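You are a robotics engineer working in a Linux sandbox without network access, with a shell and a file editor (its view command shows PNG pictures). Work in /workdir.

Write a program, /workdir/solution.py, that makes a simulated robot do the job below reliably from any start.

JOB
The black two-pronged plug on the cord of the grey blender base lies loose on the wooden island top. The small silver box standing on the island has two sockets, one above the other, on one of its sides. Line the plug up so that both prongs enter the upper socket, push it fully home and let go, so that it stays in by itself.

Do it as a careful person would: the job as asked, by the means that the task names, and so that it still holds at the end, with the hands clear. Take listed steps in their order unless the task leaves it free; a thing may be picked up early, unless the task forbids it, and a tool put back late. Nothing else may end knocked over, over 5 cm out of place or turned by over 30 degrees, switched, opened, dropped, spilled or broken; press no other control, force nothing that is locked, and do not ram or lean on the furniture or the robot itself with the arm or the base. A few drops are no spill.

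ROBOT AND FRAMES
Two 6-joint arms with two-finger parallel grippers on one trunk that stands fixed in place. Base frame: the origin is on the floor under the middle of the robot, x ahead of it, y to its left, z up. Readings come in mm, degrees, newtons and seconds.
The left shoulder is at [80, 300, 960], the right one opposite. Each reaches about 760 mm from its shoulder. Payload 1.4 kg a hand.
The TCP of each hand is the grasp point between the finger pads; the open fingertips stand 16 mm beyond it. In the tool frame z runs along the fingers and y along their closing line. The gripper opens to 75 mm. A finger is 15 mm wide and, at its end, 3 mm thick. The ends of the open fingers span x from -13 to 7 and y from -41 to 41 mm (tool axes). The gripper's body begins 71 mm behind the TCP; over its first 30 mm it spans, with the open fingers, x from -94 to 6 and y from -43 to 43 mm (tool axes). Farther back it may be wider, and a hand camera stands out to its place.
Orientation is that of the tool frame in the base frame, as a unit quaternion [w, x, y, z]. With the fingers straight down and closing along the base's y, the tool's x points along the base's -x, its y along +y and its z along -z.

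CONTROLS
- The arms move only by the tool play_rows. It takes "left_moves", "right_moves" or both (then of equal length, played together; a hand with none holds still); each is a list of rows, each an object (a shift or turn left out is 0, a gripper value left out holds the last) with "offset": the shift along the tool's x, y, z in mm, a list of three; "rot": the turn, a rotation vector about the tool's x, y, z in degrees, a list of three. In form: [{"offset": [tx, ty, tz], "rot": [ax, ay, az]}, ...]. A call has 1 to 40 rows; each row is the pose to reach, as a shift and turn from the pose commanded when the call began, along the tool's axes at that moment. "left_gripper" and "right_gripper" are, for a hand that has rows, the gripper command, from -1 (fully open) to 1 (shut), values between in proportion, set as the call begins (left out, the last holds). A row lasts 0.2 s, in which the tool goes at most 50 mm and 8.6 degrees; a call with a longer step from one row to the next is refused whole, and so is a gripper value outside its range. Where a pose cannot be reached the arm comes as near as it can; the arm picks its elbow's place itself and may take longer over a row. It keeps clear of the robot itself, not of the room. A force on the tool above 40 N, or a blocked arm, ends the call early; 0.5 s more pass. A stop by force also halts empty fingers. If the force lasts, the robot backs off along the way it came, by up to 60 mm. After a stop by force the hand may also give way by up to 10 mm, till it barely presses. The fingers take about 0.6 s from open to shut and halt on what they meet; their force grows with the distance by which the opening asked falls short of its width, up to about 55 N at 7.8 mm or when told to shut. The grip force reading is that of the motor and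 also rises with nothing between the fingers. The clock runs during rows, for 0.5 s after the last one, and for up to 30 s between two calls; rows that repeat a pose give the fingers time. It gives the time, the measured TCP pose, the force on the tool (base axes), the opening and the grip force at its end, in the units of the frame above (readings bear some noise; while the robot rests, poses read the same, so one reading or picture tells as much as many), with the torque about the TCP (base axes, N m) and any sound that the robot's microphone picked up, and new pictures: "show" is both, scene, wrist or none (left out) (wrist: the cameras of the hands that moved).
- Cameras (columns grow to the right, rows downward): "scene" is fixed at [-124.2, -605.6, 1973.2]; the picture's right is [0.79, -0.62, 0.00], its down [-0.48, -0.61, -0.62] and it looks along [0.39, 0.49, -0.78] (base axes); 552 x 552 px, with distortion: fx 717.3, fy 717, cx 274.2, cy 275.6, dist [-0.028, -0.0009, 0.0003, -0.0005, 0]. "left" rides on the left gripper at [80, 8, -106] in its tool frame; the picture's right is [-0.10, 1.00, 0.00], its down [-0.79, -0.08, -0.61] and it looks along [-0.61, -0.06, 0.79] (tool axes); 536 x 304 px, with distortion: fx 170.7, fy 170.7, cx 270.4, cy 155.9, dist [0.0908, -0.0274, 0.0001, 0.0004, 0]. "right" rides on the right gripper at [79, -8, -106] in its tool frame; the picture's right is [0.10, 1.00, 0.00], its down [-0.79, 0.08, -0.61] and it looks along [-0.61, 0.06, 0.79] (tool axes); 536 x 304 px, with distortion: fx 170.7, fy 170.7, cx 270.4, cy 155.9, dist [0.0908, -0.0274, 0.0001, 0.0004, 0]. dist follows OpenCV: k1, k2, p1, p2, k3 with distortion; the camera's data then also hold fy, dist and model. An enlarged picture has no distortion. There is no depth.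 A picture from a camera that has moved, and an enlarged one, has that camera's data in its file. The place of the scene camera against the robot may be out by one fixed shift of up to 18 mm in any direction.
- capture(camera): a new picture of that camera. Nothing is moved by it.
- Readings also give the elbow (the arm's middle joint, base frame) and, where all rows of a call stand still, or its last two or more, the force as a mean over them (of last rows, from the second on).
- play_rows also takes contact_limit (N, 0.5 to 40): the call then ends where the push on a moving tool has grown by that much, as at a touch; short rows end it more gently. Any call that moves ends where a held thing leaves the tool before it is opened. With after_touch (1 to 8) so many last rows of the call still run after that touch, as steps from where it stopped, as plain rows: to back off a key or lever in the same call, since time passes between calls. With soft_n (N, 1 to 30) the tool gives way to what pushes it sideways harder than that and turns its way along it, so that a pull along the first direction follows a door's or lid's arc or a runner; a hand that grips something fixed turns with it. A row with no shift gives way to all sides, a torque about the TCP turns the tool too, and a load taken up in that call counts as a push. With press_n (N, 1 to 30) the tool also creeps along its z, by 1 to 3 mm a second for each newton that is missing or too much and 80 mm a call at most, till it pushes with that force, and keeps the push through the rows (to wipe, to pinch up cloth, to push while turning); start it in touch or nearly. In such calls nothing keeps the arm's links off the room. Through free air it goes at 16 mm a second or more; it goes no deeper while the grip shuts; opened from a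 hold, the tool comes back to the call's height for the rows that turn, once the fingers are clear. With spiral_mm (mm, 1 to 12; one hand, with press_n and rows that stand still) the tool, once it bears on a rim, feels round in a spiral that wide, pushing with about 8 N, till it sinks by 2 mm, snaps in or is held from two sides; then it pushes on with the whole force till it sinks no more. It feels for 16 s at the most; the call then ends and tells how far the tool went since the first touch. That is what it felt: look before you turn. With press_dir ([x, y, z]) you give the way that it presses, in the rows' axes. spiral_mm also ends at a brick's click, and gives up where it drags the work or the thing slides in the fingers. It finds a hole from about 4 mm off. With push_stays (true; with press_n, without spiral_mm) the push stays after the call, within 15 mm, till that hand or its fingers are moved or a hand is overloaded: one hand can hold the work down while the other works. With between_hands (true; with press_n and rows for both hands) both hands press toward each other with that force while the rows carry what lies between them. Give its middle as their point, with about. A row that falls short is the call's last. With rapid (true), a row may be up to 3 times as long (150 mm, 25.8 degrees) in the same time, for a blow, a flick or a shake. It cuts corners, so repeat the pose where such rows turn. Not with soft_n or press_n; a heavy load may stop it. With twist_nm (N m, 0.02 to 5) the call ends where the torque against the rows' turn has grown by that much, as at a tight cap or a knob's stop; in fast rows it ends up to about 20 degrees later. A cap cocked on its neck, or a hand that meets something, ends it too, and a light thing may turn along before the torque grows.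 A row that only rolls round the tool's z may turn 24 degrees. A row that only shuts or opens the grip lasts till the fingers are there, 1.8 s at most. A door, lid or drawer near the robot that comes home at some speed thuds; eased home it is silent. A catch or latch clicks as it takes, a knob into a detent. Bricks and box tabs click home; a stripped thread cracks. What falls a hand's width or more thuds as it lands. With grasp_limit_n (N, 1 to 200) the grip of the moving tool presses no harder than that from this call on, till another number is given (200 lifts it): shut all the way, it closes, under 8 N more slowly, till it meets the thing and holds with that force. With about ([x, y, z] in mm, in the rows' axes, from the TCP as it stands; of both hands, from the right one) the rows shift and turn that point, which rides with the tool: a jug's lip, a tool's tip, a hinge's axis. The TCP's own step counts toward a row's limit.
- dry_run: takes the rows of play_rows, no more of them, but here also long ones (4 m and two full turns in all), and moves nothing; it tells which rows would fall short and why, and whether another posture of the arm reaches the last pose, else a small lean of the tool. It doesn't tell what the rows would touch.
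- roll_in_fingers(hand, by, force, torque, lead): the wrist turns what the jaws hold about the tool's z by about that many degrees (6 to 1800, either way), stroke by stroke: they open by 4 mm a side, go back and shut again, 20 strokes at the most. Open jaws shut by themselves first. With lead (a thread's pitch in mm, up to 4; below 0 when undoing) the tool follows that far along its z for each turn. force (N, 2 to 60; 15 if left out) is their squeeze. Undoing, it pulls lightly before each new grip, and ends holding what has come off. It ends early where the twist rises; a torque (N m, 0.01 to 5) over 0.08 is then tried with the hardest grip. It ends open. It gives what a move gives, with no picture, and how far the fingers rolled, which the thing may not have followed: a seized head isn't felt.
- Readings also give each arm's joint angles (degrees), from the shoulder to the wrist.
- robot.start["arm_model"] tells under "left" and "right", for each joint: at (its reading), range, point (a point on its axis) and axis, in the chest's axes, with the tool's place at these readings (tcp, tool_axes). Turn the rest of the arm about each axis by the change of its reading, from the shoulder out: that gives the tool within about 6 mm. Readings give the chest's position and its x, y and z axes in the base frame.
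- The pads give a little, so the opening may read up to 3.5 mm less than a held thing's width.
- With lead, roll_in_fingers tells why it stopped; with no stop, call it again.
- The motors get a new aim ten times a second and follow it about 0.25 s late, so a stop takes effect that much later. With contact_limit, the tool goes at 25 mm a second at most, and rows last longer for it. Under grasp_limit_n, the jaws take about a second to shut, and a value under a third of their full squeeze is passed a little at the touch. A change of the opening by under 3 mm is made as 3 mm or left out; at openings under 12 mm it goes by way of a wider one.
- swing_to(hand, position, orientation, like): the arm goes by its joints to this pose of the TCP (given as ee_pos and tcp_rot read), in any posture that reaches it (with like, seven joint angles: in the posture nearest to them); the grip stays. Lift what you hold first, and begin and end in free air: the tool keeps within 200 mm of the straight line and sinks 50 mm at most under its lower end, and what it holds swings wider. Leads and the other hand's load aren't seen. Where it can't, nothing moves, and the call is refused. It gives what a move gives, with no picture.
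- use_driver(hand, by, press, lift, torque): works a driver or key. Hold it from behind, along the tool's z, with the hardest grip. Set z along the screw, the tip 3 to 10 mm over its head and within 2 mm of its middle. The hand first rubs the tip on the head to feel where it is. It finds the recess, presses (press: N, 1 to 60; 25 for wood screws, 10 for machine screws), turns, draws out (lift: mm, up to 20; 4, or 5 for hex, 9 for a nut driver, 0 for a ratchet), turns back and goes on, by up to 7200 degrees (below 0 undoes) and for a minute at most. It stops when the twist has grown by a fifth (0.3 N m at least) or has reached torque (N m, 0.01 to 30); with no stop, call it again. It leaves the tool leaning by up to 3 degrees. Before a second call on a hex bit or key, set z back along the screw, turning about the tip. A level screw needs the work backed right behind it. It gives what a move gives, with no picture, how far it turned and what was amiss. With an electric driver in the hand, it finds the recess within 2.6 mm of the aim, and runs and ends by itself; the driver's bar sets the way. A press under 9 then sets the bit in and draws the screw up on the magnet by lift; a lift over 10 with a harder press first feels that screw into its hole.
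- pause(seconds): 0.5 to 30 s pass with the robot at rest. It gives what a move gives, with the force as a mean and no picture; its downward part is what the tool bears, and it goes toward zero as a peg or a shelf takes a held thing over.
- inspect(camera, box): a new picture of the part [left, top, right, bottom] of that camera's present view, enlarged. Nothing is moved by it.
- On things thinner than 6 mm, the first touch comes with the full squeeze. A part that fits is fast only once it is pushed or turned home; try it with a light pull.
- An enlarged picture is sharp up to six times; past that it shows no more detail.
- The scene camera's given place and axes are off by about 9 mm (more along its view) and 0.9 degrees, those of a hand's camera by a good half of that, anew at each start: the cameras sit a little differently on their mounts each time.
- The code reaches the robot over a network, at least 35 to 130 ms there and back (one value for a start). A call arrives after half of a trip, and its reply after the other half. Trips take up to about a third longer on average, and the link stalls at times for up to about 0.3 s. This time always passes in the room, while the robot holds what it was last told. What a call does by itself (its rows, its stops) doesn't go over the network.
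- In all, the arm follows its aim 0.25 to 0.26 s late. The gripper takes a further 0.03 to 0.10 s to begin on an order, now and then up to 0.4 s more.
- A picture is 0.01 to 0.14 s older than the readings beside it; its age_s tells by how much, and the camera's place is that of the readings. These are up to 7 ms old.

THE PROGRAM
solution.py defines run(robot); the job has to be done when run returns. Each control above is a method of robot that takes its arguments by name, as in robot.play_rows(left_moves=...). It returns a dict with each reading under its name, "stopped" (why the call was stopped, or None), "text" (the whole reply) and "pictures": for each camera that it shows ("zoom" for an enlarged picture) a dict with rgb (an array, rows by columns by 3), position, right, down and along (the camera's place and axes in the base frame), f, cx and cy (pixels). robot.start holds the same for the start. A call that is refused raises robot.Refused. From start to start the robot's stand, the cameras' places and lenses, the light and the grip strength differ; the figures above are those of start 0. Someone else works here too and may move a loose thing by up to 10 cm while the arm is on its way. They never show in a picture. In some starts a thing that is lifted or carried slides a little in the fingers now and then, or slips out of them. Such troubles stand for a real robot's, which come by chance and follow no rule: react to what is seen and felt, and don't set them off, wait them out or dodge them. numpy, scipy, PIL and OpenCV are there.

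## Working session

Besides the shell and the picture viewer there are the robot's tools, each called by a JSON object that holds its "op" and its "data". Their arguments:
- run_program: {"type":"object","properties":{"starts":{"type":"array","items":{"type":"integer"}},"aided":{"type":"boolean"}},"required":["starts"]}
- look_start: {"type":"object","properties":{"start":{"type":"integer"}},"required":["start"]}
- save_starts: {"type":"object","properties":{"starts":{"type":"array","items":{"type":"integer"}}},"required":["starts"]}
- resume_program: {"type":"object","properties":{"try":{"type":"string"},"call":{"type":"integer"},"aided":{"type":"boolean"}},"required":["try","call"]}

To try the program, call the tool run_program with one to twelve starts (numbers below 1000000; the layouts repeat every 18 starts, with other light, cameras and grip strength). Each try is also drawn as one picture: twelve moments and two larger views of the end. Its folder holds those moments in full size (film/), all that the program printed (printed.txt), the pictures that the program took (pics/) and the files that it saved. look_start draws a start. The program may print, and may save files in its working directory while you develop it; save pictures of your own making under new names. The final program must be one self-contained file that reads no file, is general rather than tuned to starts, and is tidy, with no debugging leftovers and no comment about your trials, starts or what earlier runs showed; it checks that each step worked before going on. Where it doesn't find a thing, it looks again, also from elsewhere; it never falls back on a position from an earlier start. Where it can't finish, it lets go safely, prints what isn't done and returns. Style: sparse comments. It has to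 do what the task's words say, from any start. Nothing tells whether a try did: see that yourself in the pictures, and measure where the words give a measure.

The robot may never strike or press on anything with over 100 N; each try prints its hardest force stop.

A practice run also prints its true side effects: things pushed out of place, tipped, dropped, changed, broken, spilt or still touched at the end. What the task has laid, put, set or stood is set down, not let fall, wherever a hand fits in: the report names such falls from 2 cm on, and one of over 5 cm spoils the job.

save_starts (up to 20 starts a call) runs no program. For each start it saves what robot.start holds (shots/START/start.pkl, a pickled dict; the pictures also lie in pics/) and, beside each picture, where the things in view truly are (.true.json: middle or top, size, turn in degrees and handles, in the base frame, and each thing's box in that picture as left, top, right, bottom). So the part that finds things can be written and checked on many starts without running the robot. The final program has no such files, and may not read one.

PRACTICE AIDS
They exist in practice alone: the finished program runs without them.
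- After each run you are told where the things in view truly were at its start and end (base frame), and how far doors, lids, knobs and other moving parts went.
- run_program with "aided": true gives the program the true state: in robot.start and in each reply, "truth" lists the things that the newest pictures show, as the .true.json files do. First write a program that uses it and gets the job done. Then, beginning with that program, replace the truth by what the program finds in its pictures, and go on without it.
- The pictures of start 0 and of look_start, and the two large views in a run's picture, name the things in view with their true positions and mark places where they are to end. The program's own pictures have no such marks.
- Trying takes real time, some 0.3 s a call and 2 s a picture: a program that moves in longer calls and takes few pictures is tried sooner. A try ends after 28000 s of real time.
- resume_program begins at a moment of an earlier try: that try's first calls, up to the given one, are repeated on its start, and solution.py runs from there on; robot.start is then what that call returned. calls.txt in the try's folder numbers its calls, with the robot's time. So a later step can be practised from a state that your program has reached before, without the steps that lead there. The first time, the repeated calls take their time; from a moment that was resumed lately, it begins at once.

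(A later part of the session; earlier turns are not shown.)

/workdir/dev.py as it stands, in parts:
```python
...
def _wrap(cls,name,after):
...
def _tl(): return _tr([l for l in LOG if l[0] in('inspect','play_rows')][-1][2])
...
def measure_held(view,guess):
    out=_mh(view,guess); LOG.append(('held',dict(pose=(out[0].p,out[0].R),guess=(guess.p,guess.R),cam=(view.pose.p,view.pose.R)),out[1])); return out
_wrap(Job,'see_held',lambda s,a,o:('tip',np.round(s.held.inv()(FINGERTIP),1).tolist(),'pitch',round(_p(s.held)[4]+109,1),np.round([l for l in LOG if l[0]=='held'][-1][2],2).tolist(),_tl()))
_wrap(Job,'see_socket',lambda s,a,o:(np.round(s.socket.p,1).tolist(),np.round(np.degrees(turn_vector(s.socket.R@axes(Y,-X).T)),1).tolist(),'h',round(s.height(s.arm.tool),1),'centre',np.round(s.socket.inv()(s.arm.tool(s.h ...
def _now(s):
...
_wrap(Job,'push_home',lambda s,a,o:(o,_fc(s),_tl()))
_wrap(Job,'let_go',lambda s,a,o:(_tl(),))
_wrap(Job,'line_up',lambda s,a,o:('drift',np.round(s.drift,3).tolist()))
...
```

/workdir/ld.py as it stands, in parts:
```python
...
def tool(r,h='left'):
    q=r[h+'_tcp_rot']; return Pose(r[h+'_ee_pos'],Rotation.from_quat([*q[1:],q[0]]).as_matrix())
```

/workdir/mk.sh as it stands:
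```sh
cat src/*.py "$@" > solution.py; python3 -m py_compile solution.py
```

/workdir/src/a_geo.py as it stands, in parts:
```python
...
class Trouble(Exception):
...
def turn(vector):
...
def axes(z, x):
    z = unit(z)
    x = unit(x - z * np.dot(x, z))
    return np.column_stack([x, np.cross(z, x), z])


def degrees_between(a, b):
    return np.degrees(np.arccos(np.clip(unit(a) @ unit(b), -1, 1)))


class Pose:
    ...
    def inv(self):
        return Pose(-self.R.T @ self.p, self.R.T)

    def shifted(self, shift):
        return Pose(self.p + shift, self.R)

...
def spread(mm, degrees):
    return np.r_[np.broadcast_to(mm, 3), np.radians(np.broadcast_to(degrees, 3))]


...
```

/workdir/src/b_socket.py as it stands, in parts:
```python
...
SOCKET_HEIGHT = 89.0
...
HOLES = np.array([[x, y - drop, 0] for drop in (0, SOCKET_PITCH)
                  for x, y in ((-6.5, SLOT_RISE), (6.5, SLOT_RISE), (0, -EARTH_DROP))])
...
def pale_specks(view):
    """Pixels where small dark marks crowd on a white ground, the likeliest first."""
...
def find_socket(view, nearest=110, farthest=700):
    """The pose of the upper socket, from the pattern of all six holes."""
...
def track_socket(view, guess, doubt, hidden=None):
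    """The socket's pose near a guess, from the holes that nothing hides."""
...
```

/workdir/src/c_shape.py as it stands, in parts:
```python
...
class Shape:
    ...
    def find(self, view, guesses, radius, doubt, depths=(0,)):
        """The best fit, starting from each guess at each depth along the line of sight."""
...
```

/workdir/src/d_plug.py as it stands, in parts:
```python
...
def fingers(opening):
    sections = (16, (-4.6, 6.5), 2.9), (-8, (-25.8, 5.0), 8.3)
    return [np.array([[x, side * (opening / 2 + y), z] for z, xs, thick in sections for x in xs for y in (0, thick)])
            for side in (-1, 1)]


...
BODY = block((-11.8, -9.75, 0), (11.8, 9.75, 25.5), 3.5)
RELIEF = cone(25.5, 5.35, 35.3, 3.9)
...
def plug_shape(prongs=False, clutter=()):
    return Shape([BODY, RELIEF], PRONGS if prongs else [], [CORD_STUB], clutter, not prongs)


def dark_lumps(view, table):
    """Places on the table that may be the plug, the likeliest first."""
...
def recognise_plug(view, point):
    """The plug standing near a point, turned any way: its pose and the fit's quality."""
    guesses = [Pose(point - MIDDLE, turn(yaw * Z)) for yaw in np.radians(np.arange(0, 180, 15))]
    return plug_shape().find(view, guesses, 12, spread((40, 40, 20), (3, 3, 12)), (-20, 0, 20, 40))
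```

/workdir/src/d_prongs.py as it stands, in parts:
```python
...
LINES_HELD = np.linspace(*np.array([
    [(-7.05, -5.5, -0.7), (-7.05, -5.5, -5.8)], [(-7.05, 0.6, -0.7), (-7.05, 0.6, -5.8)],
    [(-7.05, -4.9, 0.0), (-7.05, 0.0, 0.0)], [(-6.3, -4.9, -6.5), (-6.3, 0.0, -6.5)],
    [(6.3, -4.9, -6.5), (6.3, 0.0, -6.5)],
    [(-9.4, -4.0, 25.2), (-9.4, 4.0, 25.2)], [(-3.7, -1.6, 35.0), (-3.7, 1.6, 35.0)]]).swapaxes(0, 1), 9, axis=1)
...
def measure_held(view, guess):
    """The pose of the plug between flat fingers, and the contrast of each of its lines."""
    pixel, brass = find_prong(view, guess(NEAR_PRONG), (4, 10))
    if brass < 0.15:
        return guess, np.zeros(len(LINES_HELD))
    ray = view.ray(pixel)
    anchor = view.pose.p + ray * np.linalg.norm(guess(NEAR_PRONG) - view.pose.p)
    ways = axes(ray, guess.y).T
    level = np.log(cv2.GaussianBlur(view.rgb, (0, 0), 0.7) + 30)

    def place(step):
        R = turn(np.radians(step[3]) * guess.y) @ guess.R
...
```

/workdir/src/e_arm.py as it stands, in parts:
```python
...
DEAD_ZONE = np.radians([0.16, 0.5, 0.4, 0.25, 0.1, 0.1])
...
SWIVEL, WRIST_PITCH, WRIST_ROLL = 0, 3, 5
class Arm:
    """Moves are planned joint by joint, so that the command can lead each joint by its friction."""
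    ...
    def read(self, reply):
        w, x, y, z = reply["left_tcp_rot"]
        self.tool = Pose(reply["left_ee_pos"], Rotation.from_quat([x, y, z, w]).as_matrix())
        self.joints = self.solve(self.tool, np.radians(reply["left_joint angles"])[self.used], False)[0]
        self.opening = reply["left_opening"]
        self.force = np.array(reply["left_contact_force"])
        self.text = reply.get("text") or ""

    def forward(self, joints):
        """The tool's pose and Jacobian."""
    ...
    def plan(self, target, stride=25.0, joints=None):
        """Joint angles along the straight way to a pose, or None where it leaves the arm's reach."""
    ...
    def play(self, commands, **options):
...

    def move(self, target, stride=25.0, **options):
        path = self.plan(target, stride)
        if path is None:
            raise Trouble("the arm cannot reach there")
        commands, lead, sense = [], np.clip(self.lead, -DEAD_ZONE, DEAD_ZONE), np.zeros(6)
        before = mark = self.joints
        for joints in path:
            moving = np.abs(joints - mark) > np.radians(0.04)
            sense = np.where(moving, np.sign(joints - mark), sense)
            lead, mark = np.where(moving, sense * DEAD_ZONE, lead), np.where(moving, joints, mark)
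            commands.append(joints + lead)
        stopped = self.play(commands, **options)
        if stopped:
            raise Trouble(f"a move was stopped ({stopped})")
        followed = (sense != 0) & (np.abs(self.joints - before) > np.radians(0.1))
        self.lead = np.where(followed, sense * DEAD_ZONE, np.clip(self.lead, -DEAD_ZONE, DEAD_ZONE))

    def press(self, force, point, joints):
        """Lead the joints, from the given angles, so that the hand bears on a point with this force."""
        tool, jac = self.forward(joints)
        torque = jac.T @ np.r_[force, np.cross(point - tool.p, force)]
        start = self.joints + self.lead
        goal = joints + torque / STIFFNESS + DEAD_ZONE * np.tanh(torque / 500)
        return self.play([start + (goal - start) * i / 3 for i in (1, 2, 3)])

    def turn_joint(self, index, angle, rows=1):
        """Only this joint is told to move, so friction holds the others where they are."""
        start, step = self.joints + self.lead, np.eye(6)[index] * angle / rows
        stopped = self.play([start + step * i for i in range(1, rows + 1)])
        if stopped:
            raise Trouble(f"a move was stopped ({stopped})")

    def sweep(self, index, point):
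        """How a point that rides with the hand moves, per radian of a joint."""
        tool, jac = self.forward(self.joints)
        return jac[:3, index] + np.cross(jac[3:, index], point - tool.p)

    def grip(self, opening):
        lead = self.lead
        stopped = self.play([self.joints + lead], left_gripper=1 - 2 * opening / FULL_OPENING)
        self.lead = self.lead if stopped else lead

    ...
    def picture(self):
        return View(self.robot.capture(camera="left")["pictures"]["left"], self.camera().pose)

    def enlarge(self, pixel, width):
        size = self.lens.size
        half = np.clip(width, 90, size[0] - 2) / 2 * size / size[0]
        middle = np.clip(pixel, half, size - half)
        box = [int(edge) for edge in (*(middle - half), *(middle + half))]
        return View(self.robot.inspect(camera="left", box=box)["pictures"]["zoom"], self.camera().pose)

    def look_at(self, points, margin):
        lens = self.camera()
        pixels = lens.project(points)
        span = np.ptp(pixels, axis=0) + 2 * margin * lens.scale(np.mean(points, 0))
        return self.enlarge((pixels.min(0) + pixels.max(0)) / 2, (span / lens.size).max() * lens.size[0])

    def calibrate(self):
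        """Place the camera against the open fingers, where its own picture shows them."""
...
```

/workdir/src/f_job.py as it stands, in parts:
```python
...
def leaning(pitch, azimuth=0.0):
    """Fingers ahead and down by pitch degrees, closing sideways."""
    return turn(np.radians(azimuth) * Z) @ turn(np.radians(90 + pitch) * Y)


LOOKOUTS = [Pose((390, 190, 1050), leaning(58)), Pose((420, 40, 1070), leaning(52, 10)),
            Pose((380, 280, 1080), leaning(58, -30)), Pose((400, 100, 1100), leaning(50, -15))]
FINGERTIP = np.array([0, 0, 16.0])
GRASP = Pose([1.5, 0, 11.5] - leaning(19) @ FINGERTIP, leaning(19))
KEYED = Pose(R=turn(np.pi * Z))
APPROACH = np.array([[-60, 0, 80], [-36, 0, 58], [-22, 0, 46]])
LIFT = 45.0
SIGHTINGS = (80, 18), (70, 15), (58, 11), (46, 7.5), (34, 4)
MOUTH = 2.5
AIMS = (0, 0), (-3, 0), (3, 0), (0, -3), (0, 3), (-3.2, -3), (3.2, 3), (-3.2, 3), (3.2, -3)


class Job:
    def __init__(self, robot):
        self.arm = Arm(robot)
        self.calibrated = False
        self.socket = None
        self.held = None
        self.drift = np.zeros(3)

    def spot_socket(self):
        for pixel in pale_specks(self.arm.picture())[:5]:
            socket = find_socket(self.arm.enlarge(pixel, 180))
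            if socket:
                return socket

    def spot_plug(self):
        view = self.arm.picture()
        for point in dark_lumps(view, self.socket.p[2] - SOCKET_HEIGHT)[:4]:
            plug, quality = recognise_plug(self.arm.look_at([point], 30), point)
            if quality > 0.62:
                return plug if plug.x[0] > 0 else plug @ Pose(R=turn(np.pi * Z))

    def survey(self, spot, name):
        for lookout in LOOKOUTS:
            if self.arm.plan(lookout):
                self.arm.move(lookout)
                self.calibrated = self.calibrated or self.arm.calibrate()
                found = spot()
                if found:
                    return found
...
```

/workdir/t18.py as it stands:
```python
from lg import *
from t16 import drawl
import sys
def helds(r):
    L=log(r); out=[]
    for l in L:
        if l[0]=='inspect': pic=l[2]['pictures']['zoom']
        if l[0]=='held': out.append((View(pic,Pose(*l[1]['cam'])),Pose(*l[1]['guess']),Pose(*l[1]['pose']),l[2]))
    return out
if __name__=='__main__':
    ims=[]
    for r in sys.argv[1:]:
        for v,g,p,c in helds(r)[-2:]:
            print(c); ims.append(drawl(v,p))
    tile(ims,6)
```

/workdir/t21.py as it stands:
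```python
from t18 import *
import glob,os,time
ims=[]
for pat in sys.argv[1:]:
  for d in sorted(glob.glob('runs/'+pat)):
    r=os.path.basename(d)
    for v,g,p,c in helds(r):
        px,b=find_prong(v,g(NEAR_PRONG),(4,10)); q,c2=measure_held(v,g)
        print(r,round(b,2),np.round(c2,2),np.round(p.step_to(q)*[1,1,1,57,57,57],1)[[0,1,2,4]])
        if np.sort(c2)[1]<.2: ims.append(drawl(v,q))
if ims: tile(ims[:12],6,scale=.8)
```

View /workdir/tmp/a.png

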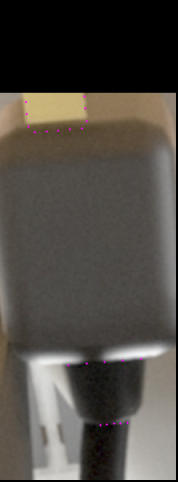

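```bash
cd /workdir && python3 - <<'E'
s=open('src/e_arm.py').read()
a=s.index('    def move(self'); b=s.index('    def press(self')
s=s[:a]+'''    def lead_along(self, path):
        """Commands for a path, and the way that each joint goes last."""
        commands, lead, sense = [], np.clip(self.lead, -DEAD_ZONE, DEAD_ZONE), np.zeros(6)
        mark = self.joints
        for joints in path:
            moving = np.abs(joints - mark) > np.radians(0.04)
            sense = np.where(moving, np.sign(joints - mark), sense)
            lead, mark = np.where(moving, sense * DEAD_ZONE, lead), np.where(moving, joints, mark)
            commands.append(joints + lead)
        return commands, sense

    def move(self, target, stride=25.0, touching=False):
        path = self.plan(target, stride)
        if path is None:
            raise Trouble("the arm cannot reach there")
        before = self.joints
        commands, sense = self.lead_along(path)
        self.follow(commands)
        if not touching:
            followed = (sense != 0) & (np.abs(self.joints - before) > np.radians(0.1))
            self.lead = np.where(followed, sense * DEAD_ZONE, np.clip(self.lead, -DEAD_ZONE, DEAD_ZONE))

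    def follow(self, commands):
        stopped = self.play(commands)
        if stopped:
            raise Trouble(f"a move was stopped ({stopped})")

    def relax(self):
        self.follow([self.joints])

'''+s[b:]
s=s.replace('''        stopped = self.play([start + step * i for i in range(1, rows + 1)])
        if stopped:
            raise Trouble(f"a move was stopped ({stopped})")
''','''        self.follow([start + step * i for i in range(1, rows + 1)])
''')
open('src/e_arm.py','w').write(s)

s=open('src/d_prongs.py').read()
s=s.replace('(4, 10))','(4, 14))').replace('brass < 0.15','brass < 0.2')
open('src/d_prongs.py','w').write(s)

s=open('src/f_job.py').read()
s=s[:s.index('LOOKOUTS')]+'''LOOKOUTS = [Pose((390, 190, 1050), leaning(58)), Pose((420, 40, 1070), leaning(52, 10)),
            Pose((380, 280, 1080), leaning(58, -30)), Pose((400, 100, 1100), leaning(50, -15))]
FINGERTIP = np.array([0, 0, 16.0])
GRASP = Pose([1.5, 0, 11.5] - leaning(19) @ FINGERTIP, leaning(19))
KEYED = Pose(R=turn(np.pi * Z))
APPROACH = np.array([[-60, 0, 80], [-36, 0, 58], [-22, 0, 46]])
LIFT = 45.0
SIGHT_GAP, SIGHT_HEIGHT = 35.0, 32.0
SIGHTINGS = 2.1, 1.85, 1.6, 1.4, 1.2, 1.0
MOUTH = 2.5
AIMS = np.array([(0, 0), (-3, 0), (3, 0), (0, -3), (0, 3), (-3.2, -3), (3.2, 3), (-3.2, 3), (3.2, -3)])


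class Job:
    def __init__(self, robot):
        self.arm = Arm(robot)
        self.calibrated = False
        self.socket = None
        self.held = None
        self.trail = []

    def spot_socket(self):
        for pixel in pale_specks(self.arm.picture())[:5]:
            socket = find_socket(self.arm.enlarge(pixel, 180))
            if socket:
                return socket

    def spot_plug(self):
        view = self.arm.picture()
        for point in dark_lumps(view, self.socket.p[2] - SOCKET_HEIGHT)[:4]:
            plug, quality = recognise_plug(self.arm.look_at([point], 30), point)
            if quality > 0.62:
                return plug if plug.x[0] > 0 else plug @ Pose(R=turn(np.pi * Z))

    def survey(self, spot, name):
        for lookout in LOOKOUTS:
            if self.arm.plan(lookout):
                self.arm.move(lookout)
                self.calibrated = self.calibrated or self.arm.calibrate()
                found = spot()
                if found:
                    return found
        raise Trouble(f"the {name} was not found")

    def clutter(self):
        return [self.arm.tool(finger) for finger in fingers(self.arm.opening)]

    def follow_plug(self, plug):
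        view = self.arm.look_at(plug(np.concatenate([BODY, RELIEF])), 14)
        upright = Pose(plug.p, axes(Z, plug.x))
        seen, quality = plug_shape(clutter=self.clutter()).find(view, [upright], 16, spread(8, (3, 0.7, 1)), (-8, 0, 8))
        if quality < 0.4:
            raise Trouble("the plug is not where it was seen")
        return seen

    def pick(self, plug):
        """A flat hand keeps the broad fingers behind the cord, whose arch would twist the plug if squeezed."""
        arm = self.arm
        arm.grip(52)
        for standoff in APPROACH:
            arm.move(plug @ GRASP.shifted(standoff), 15)
            plug = self.follow_plug(plug)
        plug = Pose(plug.p, axes(Z, plug.x))
        arm.move(plug @ GRASP.shifted([-6, 0, 6]), 10)
        arm.move(plug @ GRASP, 3)
        self.held = GRASP.inv()
        self.trail = [arm.tool, arm.tool.shifted(LIFT * Z)]
        for opening in 30, 0, 0:
            arm.grip(opening)
        self.check_opening()
        arm.move(self.trail[-1], 10)
        self.see_held()

    def check_opening(self):
        if not 16.5 < self.arm.opening < 21.5:
            raise Trouble("the plug is not squarely between the fingers")

    def see_held(self):
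        self.check_opening()
        guess = self.arm.tool @ self.held
        seen, contrasts = measure_held(self.arm.look_at(guess(LINES_HELD.reshape(-1, 3)), 13), guess)
        if np.sort(contrasts)[1] < 0.1:
            raise Trouble("the plug cannot be made out in the hand")
        self.held = self.arm.tool.inv() @ seen
        across, _, along = self.held.inv()(FINGERTIP)
        if not (-5 < across < 8 and 7.5 < along < 17) or degrees_between(self.held.z, GRASP.inv().z) > 8:
            raise Trouble("the plug has slipped in the fingers")

    def see_socket(self, margin):
        view = self.arm.look_at(self.socket(HOLES), margin)
        socket = find_socket(view, 90, 300) or track_socket(view, self.socket, spread(margin / 3, 2))
        if not socket:
            raise Trouble("the socket is not where it was seen")
        self.socket = socket

    def hand_at(self, gap, aim=(0, 0), lean=0.0):
        """The hand's pose that holds the plug before the socket, leaning away from the plate by some degrees."""
        return self.socket @ Pose([*aim, gap]) @ KEYED @ Pose(R=turn(np.radians(lean - 1.5) * Y)) @ self.held.inv()

    def height(self, hand):
        """How far before the plate the camera is."""
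        return self.socket.inv()(hand(self.arm.mount.p))[2]

    def face(self):
        return self.arm.tool(self.held.p)

    def gap(self):
        return self.socket.inv()(self.face())[2]

    def slant(self):
        """The sideways run of the swivel joint's arc, per millimetre of gap."""
        way = self.arm.sweep(SWIVEL, self.face()) @ self.socket.R
        return way[:2] / way[2]

    def offer(self, gap, aim=(0, 0), stride=10):
        self.arm.move(self.hand_at(gap, aim + self.slant() * min(gap - MOUTH, 10)), stride)

    def miss(self, aim):
        """How far from the aim the swivel joint alone would land the plug."""
        return self.socket.inv()(self.face())[:2] - self.slant() * (self.gap() - MOUTH) - aim

    def line_up(self):
        """The camera loses the holes near the plate, so the drift of their sightings is carried forward.
        The first one is left out of that: the joints came to it from the other side of their play."""
        lean = np.interp(SIGHT_HEIGHT, [self.height(self.hand_at(SIGHT_GAP, lean=a)) for a in (0, 20)], (0, 20))
        places = []
        for share in SIGHTINGS:
            self.arm.move(self.hand_at(share * SIGHT_GAP, lean=share * lean), 10)
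            self.see_held()
            self.see_socket(12 if places else 30)
            places.append(self.socket.p)
        self.drift, place = np.polyfit(SIGHTINGS[1:], places[1:], 1)
        self.socket = Pose(place, self.socket.R)

    def take_aim(self, aim):
        arm = self.arm
        self.offer(19, aim, 5)
        self.see_held()
        for gap in 13, 10.5, 9, 9, 9:
            self.offer(gap, aim)
            if gap < 12 and abs(self.miss(aim)[0]) < 0.6 and abs(self.miss(aim)[1]) < 5:
                break
        arm.relax()
        for _ in range(8):
            high = self.miss(aim)[1]
            if abs(high) < 0.5:
                break
            joint = WRIST_PITCH if abs(high) > 1.8 else WRIST_ROLL
            arm.turn_joint(joint, -np.clip(high, -2.5, 2.5) / (arm.sweep(joint, self.face()) @ self.socket.y))

    def enter(self):
        """Bring the plug lightly onto the plate. In the holes it no longer slides when the arm reaches on."""
        arm = self.arm
        arm.turn_joint(SWIVEL, -(self.gap() + 9) / (arm.sweep(SWIVEL, self.face()) @ self.socket.z), 12)
        for depth in 6, 10:
            before = self.face()
            arm.move(arm.tool.shifted(-depth * self.socket.z), 2, touching=True)
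        slid = np.linalg.norm(self.face() - before)
        arm.relax()
        arm.relax()
        return slid < 2.2

    def push_home(self):
        """Push harder and harder until it snaps, then try it with a light pull."""
        arm = self.arm
        joints, face = arm.joints, self.face()
        for newtons in 10, 16, 21, 25, 29, 33, 37:
            stopped = arm.press(-newtons * self.socket.z, face, joints)
            if stopped or "snap" in arm.text or np.linalg.norm(arm.force) > 35:
                break
        arm.press(np.zeros(3), face, joints)
        arm.press(3 * self.socket.z, face, joints)
        fast = np.linalg.norm(self.face() - face) < 6
        arm.relax()
        return fast

    def plug_in(self):
        self.trail.append(self.hand_at(100))
        self.arm.move(self.trail[-1], 15)
        self.see_held()
        self.line_up()
        for aim in AIMS:
            self.take_aim(aim)
            if self.enter() and self.push_home():
                return
            self.arm.move(self.arm.tool.shifted(10 * self.socket.z), 4)
        raise Trouble("the prongs did not find the holes")

    def let_go(self, rise):
        arm = self.arm
        arm.grip(32)
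        arm.grip(55)
        self.held = None
        arm.move(arm.tool.shifted(rise * Z - 80 * arm.tool.z), 10)

    def put_back(self):
        """Retrace the way to the table with whatever the fingers still hold."""
        if self.held is None:
            return
        if self.gap() < 30:
            self.arm.move(self.arm.tool.shifted(40 * self.socket.z), 5)
        if self.arm.opening > 3:
            for pose in self.trail[::-1]:
                self.arm.move(pose, 10)
        self.let_go(40)

    def run(self):
        arm = self.arm
        arm.move(arm.tool.shifted(90 * Z))
        self.socket = self.survey(self.spot_socket, "socket")
        for _ in range(3):
            try:
                self.pick(self.survey(self.spot_plug, "plug"))
                self.plug_in()
                self.let_go(0)
                return
            except Trouble as trouble:
                print("Trying again:", trouble)
                self.put_back()


def run(robot):
    try:
        Job(robot).run()
    except Trouble as trouble:
        print("Not done:", trouble)
'''
open('src/f_job.py','w').write(s)
s=open('dev.py').read()
s=s.replace("_wrap(Job,'let_go'","_wrap(Job,'put_back',lambda s,a,o:(_tl(),))\n_wrap(Job,'let_go'")
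s=s.replace("'h',round(s.height(s.arm.tool),1),'centre',np.round(s.socket.inv()(s.arm.tool(s.held([0,0,18]))),1).tolist()))","'h',round(s.height(s.arm.tool),1),'face',np.round(s.socket.inv()(s.face()),1).tolist()))")
open('dev.py','w').write(s)
E
cat > show.sh <<'E'
for d in runs/$1; do echo == $d; cat $d/printed.txt; sed -n '/see_held/,$p' $d/notes.txt | grep -v "^move\|^grip\|^offer${2:+\\|$2}" | sed 's/\[[01]\.[0-9]*, [0-9., ]*\] \[/[/; s/\.0\b//g; s/, /,/g' | cut -c1-120 | head -${3:-45}; done
E
sh mk.sh dev.py
```

```text
(no output)
```

{"op": "run_program", "data": {"starts": [0,2,3], "aided": true}}

```text
start 0: the program ran to its end; ended at 135 s after 118 calls; force stops 0; side effects: none; picture: runs/023_start0/film.png
truly, at the start (base frame, mm): blender plug middle [500.0, 100.0, 918.0], turned -179.0 degrees; island outlet upper socket middle [490.0, -76.0, 998.0], turned -180.0 degrees; wind-up timer middle [529.0, 372.0, 942.0], turned 20.0 degrees; timer dial middle [539.0, 345.0, 944.0], turned to 0.0 degrees (shut 0.0, open 300.0); thing middle [490.0, -130.0, 965.0], turned -180.0 degrees; blender cord middle [557.0, 57.0, 949.0]; blender speed dial middle [680.0, 243.0, 985.0], turned to 0.0 degrees (shut 0.0, open 120.0); blender middle [680.0, 150.0, 975.0], turned -180.0 degrees; blender drive middle [680.0, 150.0, 1046.0], turned to -0.0 degrees (shut 0.0, open 180.0); boiled potato middle [748.0, 334.0, 926.0]; mashing bowl middle [750.0, 330.0, 936.0], turned 180.0 degrees
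truly, at the end (base frame, mm): blender plug middle [491.0, 81.0, 919.0], turned 171.0 degrees; island outlet upper socket middle [490.0, -76.0, 998.0], turned -180.0 degrees; blender cord middle [555.0, 49.0, 947.0]; thing middle [490.0, -130.0, 965.0], turned -180.0 degrees; blender middle [680.0, 150.0, 975.0], turned 180.0 degrees; blender drive middle [680.0, 150.0, 1046.0], turned to -0.0 degrees (shut 0.0, open 180.0); timer dial middle [539.0, 345.0, 944.0], turned to 0.0 degrees (shut 0.0, open 300.0); wind-up timer middle [529.0, 372.0, 942.0], turned 20.0 degrees; blender speed dial middle [680.0, 243.0, 985.0], turned to 0.0 degrees (shut 0.0, open 120.0); kitchen scale middle [720.0, -50.0, 909.0], turned 0.0 degrees; mashing bowl middle [750.0, 330.0, 936.0], turned 180.0 degrees; boiled potato middle [748.0, 334.0, 926.0]; kitchen scale tare button middle [775.0, -136.0, 919.0], slid to -0.0 (shut 0.0, open 2.0)
truly, parts that move: timer dial turns from 0 (shut) to 300 (open) degrees: 0 at the start, 0 to 0 on the way, 0 at the end; blender speed dial turns from 0 (shut) to 120 (open) degrees: 0 at the start, 0 to 0 on the way, 0 at the end; blender drive turns from 0 (shut) to 180 (open) degrees: -0 at the start, -0 to -0 on the way, -0 at the end; kitchen scale tare button slides from 0 (shut) to 2 (open) mm: -0 at the start, -0 to -0 on the way, -0 at the end
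Trying again: the socket is not where it was seen
Trying again: the socket is not where it was seen
Trying again: the plug cannot be made out in the hand

start 2: the program ran to its end; ended at 114 s after 104 calls; force stops 0; side effects: none; picture: runs/023_start2/film.png
truly, at the start (base frame, mm): blender plug middle [550.0, 100.0, 918.0], turned -179.0 degrees; island outlet upper socket middle [540.0, -76.0, 998.0], turned -180.0 degrees; wind-up timer middle [579.0, 372.0, 942.0], turned 20.0 degrees; timer dial middle [589.0, 345.0, 944.0], turned to 0.0 degrees (shut 0.0, open 300.0); thing middle [540.0, -130.0, 965.0], turned -180.0 degrees; blender cord middle [607.0, 57.0, 949.0]; blender speed dial middle [730.0, 243.0, 985.0], turned to 0.0 degrees (shut 0.0, open 120.0); blender middle [730.0, 150.0, 975.0], turned -180.0 degrees; blender drive middle [730.0, 150.0, 1046.0], turned to -0.0 degrees (shut 0.0, open 180.0); boiled potato middle [798.0, 334.0, 926.0]; mashing bowl middle [800.0, 330.0, 936.0], turned 180.0 degrees
truly, at the end (base frame, mm): blender plug middle [540.0, -55.0, 989.0], turned 180.0 degrees; island outlet upper socket middle [540.0, -76.0, 998.0], turned -180.0 degrees; thing middle [540.0, -130.0, 965.0], turned -180.0 degrees; blender cord middle [616.0, 13.0, 971.0]; kitchen scale middle [770.0, -50.0, 909.0], turned 0.0 degrees; blender middle [730.0, 150.0, 975.0], turned -180.0 degrees; blender drive middle [730.0, 150.0, 1046.0], turned to -0.0 degrees (shut 0.0, open 180.0); kitchen scale tare button middle [825.0, -136.0, 919.0], slid to -0.0 (shut 0.0, open 2.0); blender speed dial middle [730.0, 243.0, 985.0], turned to 0.0 degrees (shut 0.0, open 120.0); timer dial middle [589.0, 345.0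, 944.0], turned to 0.0 degrees (shut 0.0, open 300.0); wind-up timer middle [579.0, 372.0, 942.0], turned 20.0 degrees
truly, parts that move: timer dial turns from 0 (shut) to 300 (open) degrees: 0 at the start, 0 to 0 on the way, 0 at the end; blender speed dial turns from 0 (shut) to 120 (open) degrees: 0 at the start, 0 to 0 on the way, 0 at the end; blender drive turns from 0 (shut) to 180 (open) degrees: -0 at the start, -0 to -0 on the way, -0 at the end; kitchen scale tare button slides from 0 (shut) to 2 (open) mm: -0 at the start, -0 to -0 on the way, -0 at the end

start 3: the program ran to its end; ended at 302 s after 244 calls; force stops 0; side effects: none; picture: runs/023_start3/film.png
truly, at the start (base frame, mm): blender plug middle [500.0, 100.0, 918.0], turned -179.0 degrees; island outlet upper socket middle [490.0, -76.0, 998.0], turned -180.0 degrees; wind-up timer middle [529.0, 372.0, 942.0], turned 20.0 degrees; timer dial middle [539.0, 345.0, 944.0], turned to 0.0 degrees (shut 0.0, open 300.0); thing middle [490.0, -130.0, 965.0], turned -180.0 degrees; blender cord middle [557.0, 57.0, 949.0]; blender speed dial middle [680.0, 243.0, 985.0], turned to 0.0 degrees (shut 0.0, open 120.0); blender middle [680.0, 150.0, 975.0], turned -180.0 degrees; blender drive middle [680.0, 150.0, 1046.0], turned to -0.0 degrees (shut 0.0, open 180.0); boiled potato middle [748.0, 334.0, 926.0]; mashing bowl middle [750.0, 330.0, 936.0], turned 180.0 degrees
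truly, at the end (base frame, mm): blender plug middle [485.0, 48.0, 920.0], turned -177.0 degrees; island outlet upper socket middle [490.0, -76.0, 998.0], turned -180.0 degrees; blender cord middle [555.0, 36.0, 949.0]; thing middle [490.0, -130.0, 965.0], turned -180.0 degrees; blender middle [680.0, 150.0, 975.0], turned 180.0 degrees; blender drive middle [680.0, 150.0, 1046.0], turned to 0.0 degrees (shut 0.0, open 180.0); timer dial middle [539.0, 345.0, 944.0], turned to 0.0 degrees (shut 0.0, open 300.0); blender speed dial middle [680.0, 243.0, 985.0], turned to 0.0 degrees (shut 0.0, open 120.0); wind-up timer middle [529.0, 372.0, 942.0], turned 20.0 degrees; kitchen scale middle [720.0, -50.0, 909.0], turned 0.0 degrees; kitchen scale tare button middle [775.0, -136.0, 919.0], slid to -0.0 (shut 0.0, open 2.0); mashing bowl middle [750.0, 330.0, 936.0], turned 180.0 degrees; boiled potato middle [748.0, 334.0, 926.0]
truly, parts that move: timer dial turns from 0 (shut) to 300 (open) degrees: 0 at the start, 0 to 0 on the way, 0 at the end; blender speed dial turns from 0 (shut) to 120 (open) degrees: 0 at the start, 0 to 0 on the way, 0 at the end; blender drive turns from 0 (shut) to 180 (open) degrees: -0 at the start, -0 to -0 on the way, 0 at the end; kitchen scale tare button slides from 0 (shut) to 2 (open) mm: -0 at the start, -0 to -0 on the way, -0 at the end
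Trying again: the plug cannot be made out in the hand
Trying again: the prongs did not find the holes
Trying again: the plug cannot be made out in the hand
```

```bash
cd /workdir && sh show.sh '023*'
```

```text
== runs/023_start0
Trying again: the socket is not where it was seen
Trying again: the socket is not where it was seen
Trying again: the plug cannot be made out in the hand
see_held tip [3.1,-0.4,11.3] pitch 0.9 [498,98,956,-179,3]
see_held tip [2.5,-0.5,11.8] pitch 4.4 [483,46,988,178,91]
see_held tip [1.9,-0.5,11.6] pitch 4.4 [494,13,1000,151,92]
see_socket [491.6,-66.9,985.9] [-2,2.1,-3.4] h 97.8 face [2.8,11.5,69.5]
see_held tip [2.2,-0.5,11.8] pitch 4.7 [497,10,990,151,90]
see_socket [490.6,-68.6,986.1] [-2.1,2.1,-3.5] h 94.8 face [0.3,0.2,65.9]
see_held tip [2.3,-0.8,11.7] pitch 4.7 [495,0,985,154,90]
see_socket [492.1,-69.4,986.2] [-2,2,-3.3] h 76.9 face [2,-5.4,56.5]
see_held tip [2,-0.5,11.7] pitch 4.5 [494,-6,989,158,90]
see_socket [492.5,-69.9,986.3] [-2.2,1.6,-3.3] h 60.2 face [0.6,-0.9,49.8]
see_held tip [3.1,-1,12.1] pitch 5.2 [494,-13,992,161,90]
see_socket [493,-70.6,986] [-2.2,1.4,-3.3] h 47.2 face [1.4,2.2,42.6]
see_held tip [2.3,-0.6,11.7] pitch 4.4 [494,-19,991,165,90]
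see_socket TROUBLE the socket is not where it was seen
line_up TROUBLE the socket is not where it was seen
let_go [489,82,918,174,1]
put_back [489,82,918,174,1]
spot_plug [486.6,77.2,892.7,-4.5,2.2,-3.7] 0.84
follow_plug [492.5,76.7,887.1,-3.1,1.1,-6.1] 0.78 [489,82,918,174,1]
follow_plug [497.1,79.7,888.5,-3.5,0.8,-7.5] 0.79 [489,82,918,174,1]
follow_plug [497.2,80.6,889.7,-3.6,0.1,-7.2] 0.82 [489,82,918,174,1]
see_held tip [3.1,-0.4,13.3] pitch 0.7 [486,82,953,174,3]
see_held tip [2.4,-0.6,13.1] pitch -0.1 [493,46,985,179,89]
see_held tip [2.7,-0.9,13.2] pitch 0.4 [498,15,995,158,90]
see_socket [492,-67.6,986.2] [-2.1,1.9,-3.5] h 92.9 face [-1.4,5.1,70.9]
see_held tip [2.9,-1,13.3] pitch 0.7 [496,12,987,160,90]
see_socket [491.4,-69.4,986.7] [-2.2,1.9,-3.4] h 84.7 face [0.2,-3.2,67.2]
see_held tip [2.6,-0.8,13.2] pitch 0.4 [493,1,990,163,90]
see_socket [492.2,-70,986.4] [-2.2,1.7,-3.3] h 67.7 face [1.3,-0.2,56.5]
see_held tip [2.7,-0.9,13.3] pitch 0.5 [493,-6,992,165,90]
see_socket [492.5,-70.7,985.6] [-2.1,1.6,-3.4] h 54 face [1,2.1,48.8]
see_held tip [2.7,-0.9,13.3] pitch 0.5 [493,-12,991,167,90]
see_socket [493.3,-71,985.4] [-2.1,1.1,-3.3] h 42.6 face [-0.3,0.5,42.5]
see_held tip [2.5,-0.5,13.2] pitch 0.4 [492,-19,989,169,90]
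see_socket TROUBLE the socket is not where it was seen
line_up TROUBLE the socket is not where it was seen
let_go [490,82,919,173,4]
put_back [490,82,919,173,4]
spot_plug [487.3,76.2,893.4,-7,2.3,-4.5] 0.85
follow_plug [495.8,75.5,887.6,-4.8,0.9,-2.9] 0.72 [490,82,919,173,4]
follow_plug [497.6,79.3,889.2,-5.3,0.8,-5.9] 0.74 [490,82,919,173,4]
follow_plug [498.7,79.8,890.5,-5.6,0.2,-6.9] 0.8 [490,82,919,173,4]
see_held tip [4.2,-0.5,13.7] pitch 1.3 [488,80,955,175,4]
see_held tip [3.5,-0.7,13.5] pitch 1.2 [492,47,984,179,89]
see_held TROUBLE the plug cannot be made out in the hand
== runs/023_start2
see_held tip [3.5,-1.1,10.5] pitch -0.8 [550,100,953,180,7]
see_held tip [3.4,-1.4,10.6] pitch -0.9 [553,50,982,180,86]
see_held tip [3.5,-1.4,10.7] pitch -0.8 [558,23,997,159,87]
see_socket [539.3,-72.9,1005.4] [-4.3,-1.1,0.3] h 99.9 face [-11.9,5.9,78.5]
see_held tip [4.5,-1.5,10.9] pitch -0.4 [547,11,989,160,89]
see_socket [537.6,-74.2,1005.1] [-4.3,-1.1,0.4] h 85.9 face [-0.5,-1.4,66.9]
see_held tip [3.5,-1.4,10.6] pitch -0.9 [547,2,989,164,89]
see_socket [537,-74.3,1006.1] [-4.4,-1.4,0.3] h 68.3 face [-2.8,-1.4,57.2]
see_held tip [3.4,-1.3,10.7] pitch -0.8 [544,-6,989,165,89]
see_socket [536.6,-73.9,1005.9] [-4.4,-1.5,0.4] h 56.1 face [-0.3,-1.1,48.9]
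see_held tip [3.5,-1.4,10.7] pitch -0.7 [543,-12,991,168,89]
see_socket [536.3,-73.9,1005.6] [-4.4,-1.7,0.5] h 43.9 face [-0.4,0.1,42.6]
see_held tip [3.4,-1.4,10.6] pitch -0.8 [543,-21,995,170,89]
see_socket [535.6,-74.4,1004.7] [-4.4,-1.7,0.5] h 30.2 face [-1.4,3.9,34.2]
line_up drift [2.213,-0.039,0.536]
see_held tip [3.4,-1.3,10.6] pitch -0.9 [545,-36,991,180,89]
turn_joint 3 -0.54 [528.1,-47.1,1002.7] [545,-44,991,179,89] F [-1.7,1.3,0.8]
turn_joint 5 1.65 [528.3,-47.2,1003.9] [545,-45,992,179,90] F [-1,1.3,-1.3]
take_aim [0. 0.] miss [-0.5,-0.1] [-7.1,0.3,11.1] [545,-45,992,179,90]
turn_joint 0 2.42 [519.6,-58.2,1004] [537,-55,992,179,90] F [0.6,1.9,-0.9]
enter False [-8.6,1.8,1.9] [545,-55,994,-179,90]
see_held tip [3.3,-1.2,10.6] pitch -0.9 [546,-38,991,179,89]
take_aim [-3.  0.] miss [-0.3,-0.2] [-8.4,0.2,9] [546,-46,993,179,89]
turn_joint 0 2.17 [521.9,-58.7,1004.5] [540,-55,993,179,89] F [1.9,1.2,-1.2]
enter False [-12.2,2.3,1.3] [549,-54,995,-177,90]
see_held tip [3.3,-1.2,10.6] pitch -0.9 [540,-39,991,179,89]
turn_joint 3 -0.51 [522.6,-49.9,1002.7] [540,-47,991,179,89] F [0.1,0,-0.3]
turn_joint 5 1.48 [522.8,-49.5,1003.8] [540,-47,992,179,90] F [0.9,0.2,-1.1]
take_aim [3. 0.] miss [0.3,-0.1] [-1.7,0.3,8.9] [540,-47,992,179,90]
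turn_joint 0 2.18 [515.2,-58.3,1004.7] [533,-55,992,179,91] F [2.5,1.5,-1.2]
enter False [-3.2,-0.7,2.4] [541,-53,991,-178,90]
see_held tip [3.2,-0.9,10.5] pitch -0.9 [545,-39,990,179,90]
take_aim [ 0. -3.] miss [0.4,-0.5] [-5.2,-3.1,9.7] [543,-46,988,180,89]
turn_joint 0 2.26 [521.1,-55.7,1001.1] [539,-51,989,180,89] F [2.4,0.4,0.5]
enter True [-3.5,-3.4,3.3] [540,-53,989,-179,89]
press 10 [520.7,-60.8,1002.4,-61.6,77.3,-85.8] F [1.5,7.9,-1.7] None [540,-54,989,-179,89]
press 16 [522.4,-58.4,1000.7,-62.3,77,-85] F [2.7,-0.9,-1.7] stopped in row 4 (left hand): the arm was blocked; the comm
press 0 [522.7,-57.5,1000.5,-62.3,77.1,-85.2] F [1.5,-0.5,-0.9] None [540,-55,989,180,90] stops so far: 1
press 3 [525.7,-53.8,999.9,-62.7,76.7,-84.7] F [1.1,-4.3,0.8] None [540,-55,989,180,90] stops so far: 1
push_home True [-2.7,-3.6,2.2] [540,-55,989,180,90]
let_go [540,-55,989,180,90]
== runs/023_start3
Trying again: the plug cannot be made out in the hand
Trying again: the prongs did not find the holes
Trying again: the plug cannot be made out in the hand
see_held tip [2.6,-0.9,10.8] pitch -1.9 [499,98,957,180,3]
see_held tip [2.4,-0.3,10.9] pitch -2.5 [494,39,987,-180,92]
see_held tip [3.3,-0.9,11.1] pitch -2.3 [498,8,995,163,94]
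see_socket [476.7,-69.1,995.3] [-0.6,-3,-3.6] h 78.4 face [-2.4,6.2,63.1]
see_held tip [2.8,-1,11] pitch -1.9 [496,13,987,165,90]
see_socket [475,-71.6,996] [-0.7,-3.3,-3.7] h 80.5 face [-1.1,-2.8,68.1]
see_held tip [3,-0.9,11] pitch -1.9 [493,1,990,167,90]
see_socket [476.5,-72.3,996.8] [-0.7,-3.2,-3.5] h 63.5 face [0.9,0.1,56.3]
see_held TROUBLE the plug cannot be made out in the hand
line_up TROUBLE the plug cannot be made out in the hand
let_go [484,77,918,-175,0]
put_back [484,77,918,-175,0]
spot_plug [480.9,64.8,904.7,-3.4,-0.3,4.2] 0.93
follow_plug [481,66.8,898.8,-1.8,0.3,2.5] 0.81 [484,77,918,-175,0]
follow_plug [483.9,71.1,899.5,-1.6,1.3,2.7] 0.81 [484,77,918,-175,0]
follow_plug [485.1,72.7,900.2,-1.7,0.1,2.6] 0.84 [484,77,918,-175,0]
see_held tip [2.3,-0.5,11] pitch -1.1 [482,77,954,-175,2]
see_held tip [2.1,-0.4,11] pitch -1.3 [491,47,985,179,90]
see_held tip [2.6,-0.8,11.2] pitch -0.5 [497,16,997,161,91]
see_socket [476.5,-69,995.1] [-0.6,-3.2,-3.5] h 90.4 face [-0.5,7.3,71.4]
see_held tip [2.5,-0.7,11.1] pitch -0.7 [495,11,990,163,91]
see_socket [475.5,-71.6,995.1] [-0.7,-3.2,-3.6] h 80.2 face [-0.1,0.4,66.3]
see_held tip [2.2,-0.7,11] pitch -0.9 [493,1,987,165,90]
see_socket [476.1,-72,996] [-0.7,-3.1,-3.5] h 65.4 face [0.8,-3.3,56.4]
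see_held tip [2.5,-0.7,11.1] pitch -0.8 [493,-7,989,167,90]
see_socket [477.3,-72.3,996.9] [-0.7,-3.1,-3.4] h 52.9 face [0.8,-0.6,48.3]
see_held tip [2.5,-0.7,11.1] pitch -0.8 [493,-11,988,169,90]
see_socket [477.3,-72.6,996.5] [-0.7,-3.2,-3.6] h 43.9 face [0.3,-1.8,43.9]
see_held tip [2.5,-0.8,11.1] pitch -0.8 [492,-19,991,171,90]
see_socket [478,-73.2,996.7] [-0.7,-3.3,-3.3] h 31.5 face [0.4,0.7,35.8]
line_up drift [-2.972,1.826,-1.796]
see_held tip [2.3,-0.7,11.1] pitch -0.9 [497,-36,993,180,91]
turn_joint 5 -0.95 [475.8,-47.4,998.4] [495,-45,992,180,89] F [-0.8,2.2,1.1]
take_aim [0. 0.] miss [0.1,-0.3] [-6.3,-0.6,11] [495,-45,992,180,89]
turn_joint 0 2.55 [466.3,-58.3,998.2] [486,-55,991,179,89] F [0.7,3.2,1.3]
enter False [-7.9,-7,1.6] [495,-54,986,-177,88]
see_held tip [2.3,-0.8,11.1] pitch -0.9 [498,-39,992,179,90]
turn_joint 5 -0.56 [477,-48.9,998.9] [497,-46,992,180,90] F [-0.5,-0.1,-1.2]
take_aim [-3.  0.] miss [-7.6,-0.1,9.5] [497,-46,992,180,90]
turn_joint 0 2.36 [469.4,-57.1,998.7] [490,-53,992,180,90] F [1.7,3.3,-1.7]
enter False [-11.7,3.1,2.6] [498,-53,995,-176,90]
see_held tip [2.3,-0.8,11.1] pitch -0.9 [492,-39,991,179,90]
turn_joint 3 -0.54 [471.6,-48.9,997.1] [491,-46,990,180,90] F [1.7,1.4,-0.3]
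turn_joint 5 1.25 [471.7,-48.8,998.2] [491,-46,991,180,91] F [0.9,0,-0.9]
take_aim [3. 0.] miss [-0.1,0.1] [-2.3,-0.2,9.3] [491,-46,991,180,91]
```

```bash
cd /workdir && sh show.sh '023_start3' 'see_held tip\|turn_joint [35]' 200 | sed -n '20,62p'; grep -n 'blocked' runs/023_start2/notes.txt | cut -c1-500; python3 t21.py '023_start0' '023_start3' | awk 'NR>0{print}' | sort -k2 -n | head -8
```

```text
see_socket [477.3,-72.6,996.5] [-0.7,-3.2,-3.6] h 43.9 face [0.3,-1.8,43.9]
see_socket [478,-73.2,996.7] [-0.7,-3.3,-3.3] h 31.5 face [0.4,0.7,35.8]
line_up drift [-2.972,1.826,-1.796]
take_aim [0. 0.] miss [0.1,-0.3] [-6.3,-0.6,11] [495,-45,992,180,89]
turn_joint 0 2.55 [466.3,-58.3,998.2] [486,-55,991,179,89] F [0.7,3.2,1.3]
enter False [-7.9,-7,1.6] [495,-54,986,-177,88]
take_aim [-3.  0.] miss [-7.6,-0.1,9.5] [497,-46,992,180,90]
turn_joint 0 2.36 [469.4,-57.1,998.7] [490,-53,992,180,90] F [1.7,3.3,-1.7]
enter False [-11.7,3.1,2.6] [498,-53,995,-176,90]
take_aim [3. 0.] miss [-0.1,0.1] [-2.3,-0.2,9.3] [491,-46,991,180,91]
turn_joint 0 2.36 [463.2,-58.2,998.7] [484,-55,992,179,91] F [1.8,1.4,-1.4]
enter False [-4.5,1.7,1.3] [491,-54,993,-178,91]
take_aim [ 0. -3.] miss [0.6,-0.1] [-5.4,-3.4,10.3] [494,-45,988,-180,90]
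turn_joint 0 2.47 [468.7,-55.9,996.3] [489,-51,989,-179,90] F [1.7,1.8,0.3]
enter True [-3.9,-3.1,2.5] [490,-53,989,-176,90]
press 10 [468.5,-61.5,996.6,-57.3,79.3,-84.2] F [-0.7,10.8,0] None [490,-54,989,-176,90]
press 16 [466.6,-63.8,997.2,-56.9,79.5,-84.4] F [-0.7,16.7,0.2] None [490,-54,989,-176,90]
press 21 [465.3,-65.8,997.4,-56.7,79.7,-84.8] F [0.8,21.3,-0.1] None [490,-54,989,-176,90]
press 25 [469,-58,993,-58.4,78.5,-81.9] F [-1.1,2.2,0.1] stopped in row 4 (left hand): the arm was blocked; the commande
press 0 [470.6,-58.8,992.4,-57.1,80.2,-83.7] F [-1.8,2.4,0.2] None [490,-54,986,-177,90] stops so far: 1
press 3 [478.3,-49.3,990.5,-58.5,79.2,-81.7] F [-0.6,0.2,0.5] None [495,-46,984,-175,89] stops so far: 1
push_home False [-5.3,-10.1,3.1] [492,-54,983,-178,89]
take_aim [0. 3.] miss [0,-0.3] [-6.4,2.4,11.1] [495,-45,994,-180,90]
turn_joint 0 2.57 [465.8,-58.5,1001.6] [486,-55,994,180,90] F [1.5,2.6,-0.7] stops so far: 1
enter False [-6.9,1.1,1.4] [494,-54,993,-177,90]
take_aim [-3.2 -3. ] miss [-0.3,0.4] [-9,-2.8,9.8] [497,-46,989,-180,90]
turn_joint 0 2.38 [469.6,-56.9,995.9] [490,-53,989,180,90] F [2.7,1.5,-2] stops so far: 1
enter True [-3.2,-3.1,2.7] [490,-53,989,-178,90]
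press 10 [468.2,-60.6,996.5,-55.7,80.7,-85.8] F [-1.8,10.7,-0.4] None [490,-53,989,-178,90] stops so far: 1
press 16 [466.6,-62.7,996.8,-55.3,80.9,-86.2] F [2.2,14,-0.4] None [490,-54,989,-178,90] stops so far: 1
press 21 [465.1,-64.4,997,-55.1,81.1,-86.6] F [-0.8,19.4,-0.6] None [490,-54,989,-178,90] stops so far: 1
press 25 [469.1,-57.4,993.5,-56.8,80.1,-84.1] F [-0.1,1.9,-1.3] stopped in row 4 (left hand): the arm was blocked; the c
press 0 [470.5,-57.1,993.1,-56,81.1,-85] F [1.3,0.9,-0.7] None [490,-53,986,-178,90] stops so far: 2
press 3 [477.7,-48.1,991.4,-57.1,80.3,-83.6] F [1.3,-0.4,-0.9] None [495,-46,985,-177,90] stops so far: 2
push_home False [-4.2,-7.9,4] [492,-52,985,-179,89]
take_aim [3.2 3. ] miss [-0.4,-0.2] [-3.1,2.5,10.2] [492,-45,994,180,91]
turn_joint 0 2.47 [463.2,-58.1,1002.1] [484,-55,995,179,91] F [1,1.6,-0.4] stops so far: 2
enter False [-3.9,2.2,1.7] [491,-53,994,-177,91]
take_aim [-3.2  3. ] miss [0.2,-0.5] [-9.2,2.2,10.8] [498,-45,994,179,91]
turn_joint 0 2.51 [469,-58.1,1000.8] [489,-55,994,179,91] F [0.8,2.2,-0.7] stops so far: 2
enter False [-9.6,-2.1,1.3] [496,-54,990,-176,90]
take_aim [ 3.2 -3. ] miss [-0.2,0.5] [-3,-2.8,10.4] [492,-45,989,179,90]
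turn_joint 0 2.5 [463.2,-58.3,996.5] [483,-55,989,179,90] F [0.3,2,-0.7] stops so far: 2
106:press 16 [522.4, -58.4, 1000.7, -62.3, 77.0, -85.0] F [2.7, -0.9, -1.7] stopped in row 4 (left hand): the arm was blocked; the commanded pose is now the measured one [540.0, -55.0, 989.0, -180.0, 90] heard: snap stops so far: 1 stopped in row 4 (left hand): the arm was blocked; the commanded pose is now the measured one
023_start3 0.38 [0.24 0.57 0.45 0.72 1.31 0.15 0.73] [0. 0. 0. 0.]
023_start3 0.38 [0.25 0.24 0.33 0.61 0.75 1.21 0.84] [0. 0. 0. 0.]
023_start3 0.38 [0.59 1.05 0.02 1.28 1.47 0.05 0.45] [0. 0. 0. 0.]
023_start3 0.39 [0.99 0.85 0.4  0.93 1.07 1.36 0.81] [0. 0. 0. 0.]
023_start3 0.4 [0.15 0.13 0.39 0.43 0.54 1.28 0.54] [0. 0. 0. 0.]
023_start3 0.41 [0.33 0.8  0.5  0.63 1.37 0.13 0.73] [0. 0. 0. 0.]
023_start0 0.42 [0.36 0.68 0.76 0.3  0.23 0.93 0.6 ] [0. 0. 0. 0.]
023_start3 0.43 [0.65 1.06 0.02 1.38 1.5  0.04 0.69] [0. 0. 0. 0.]
```

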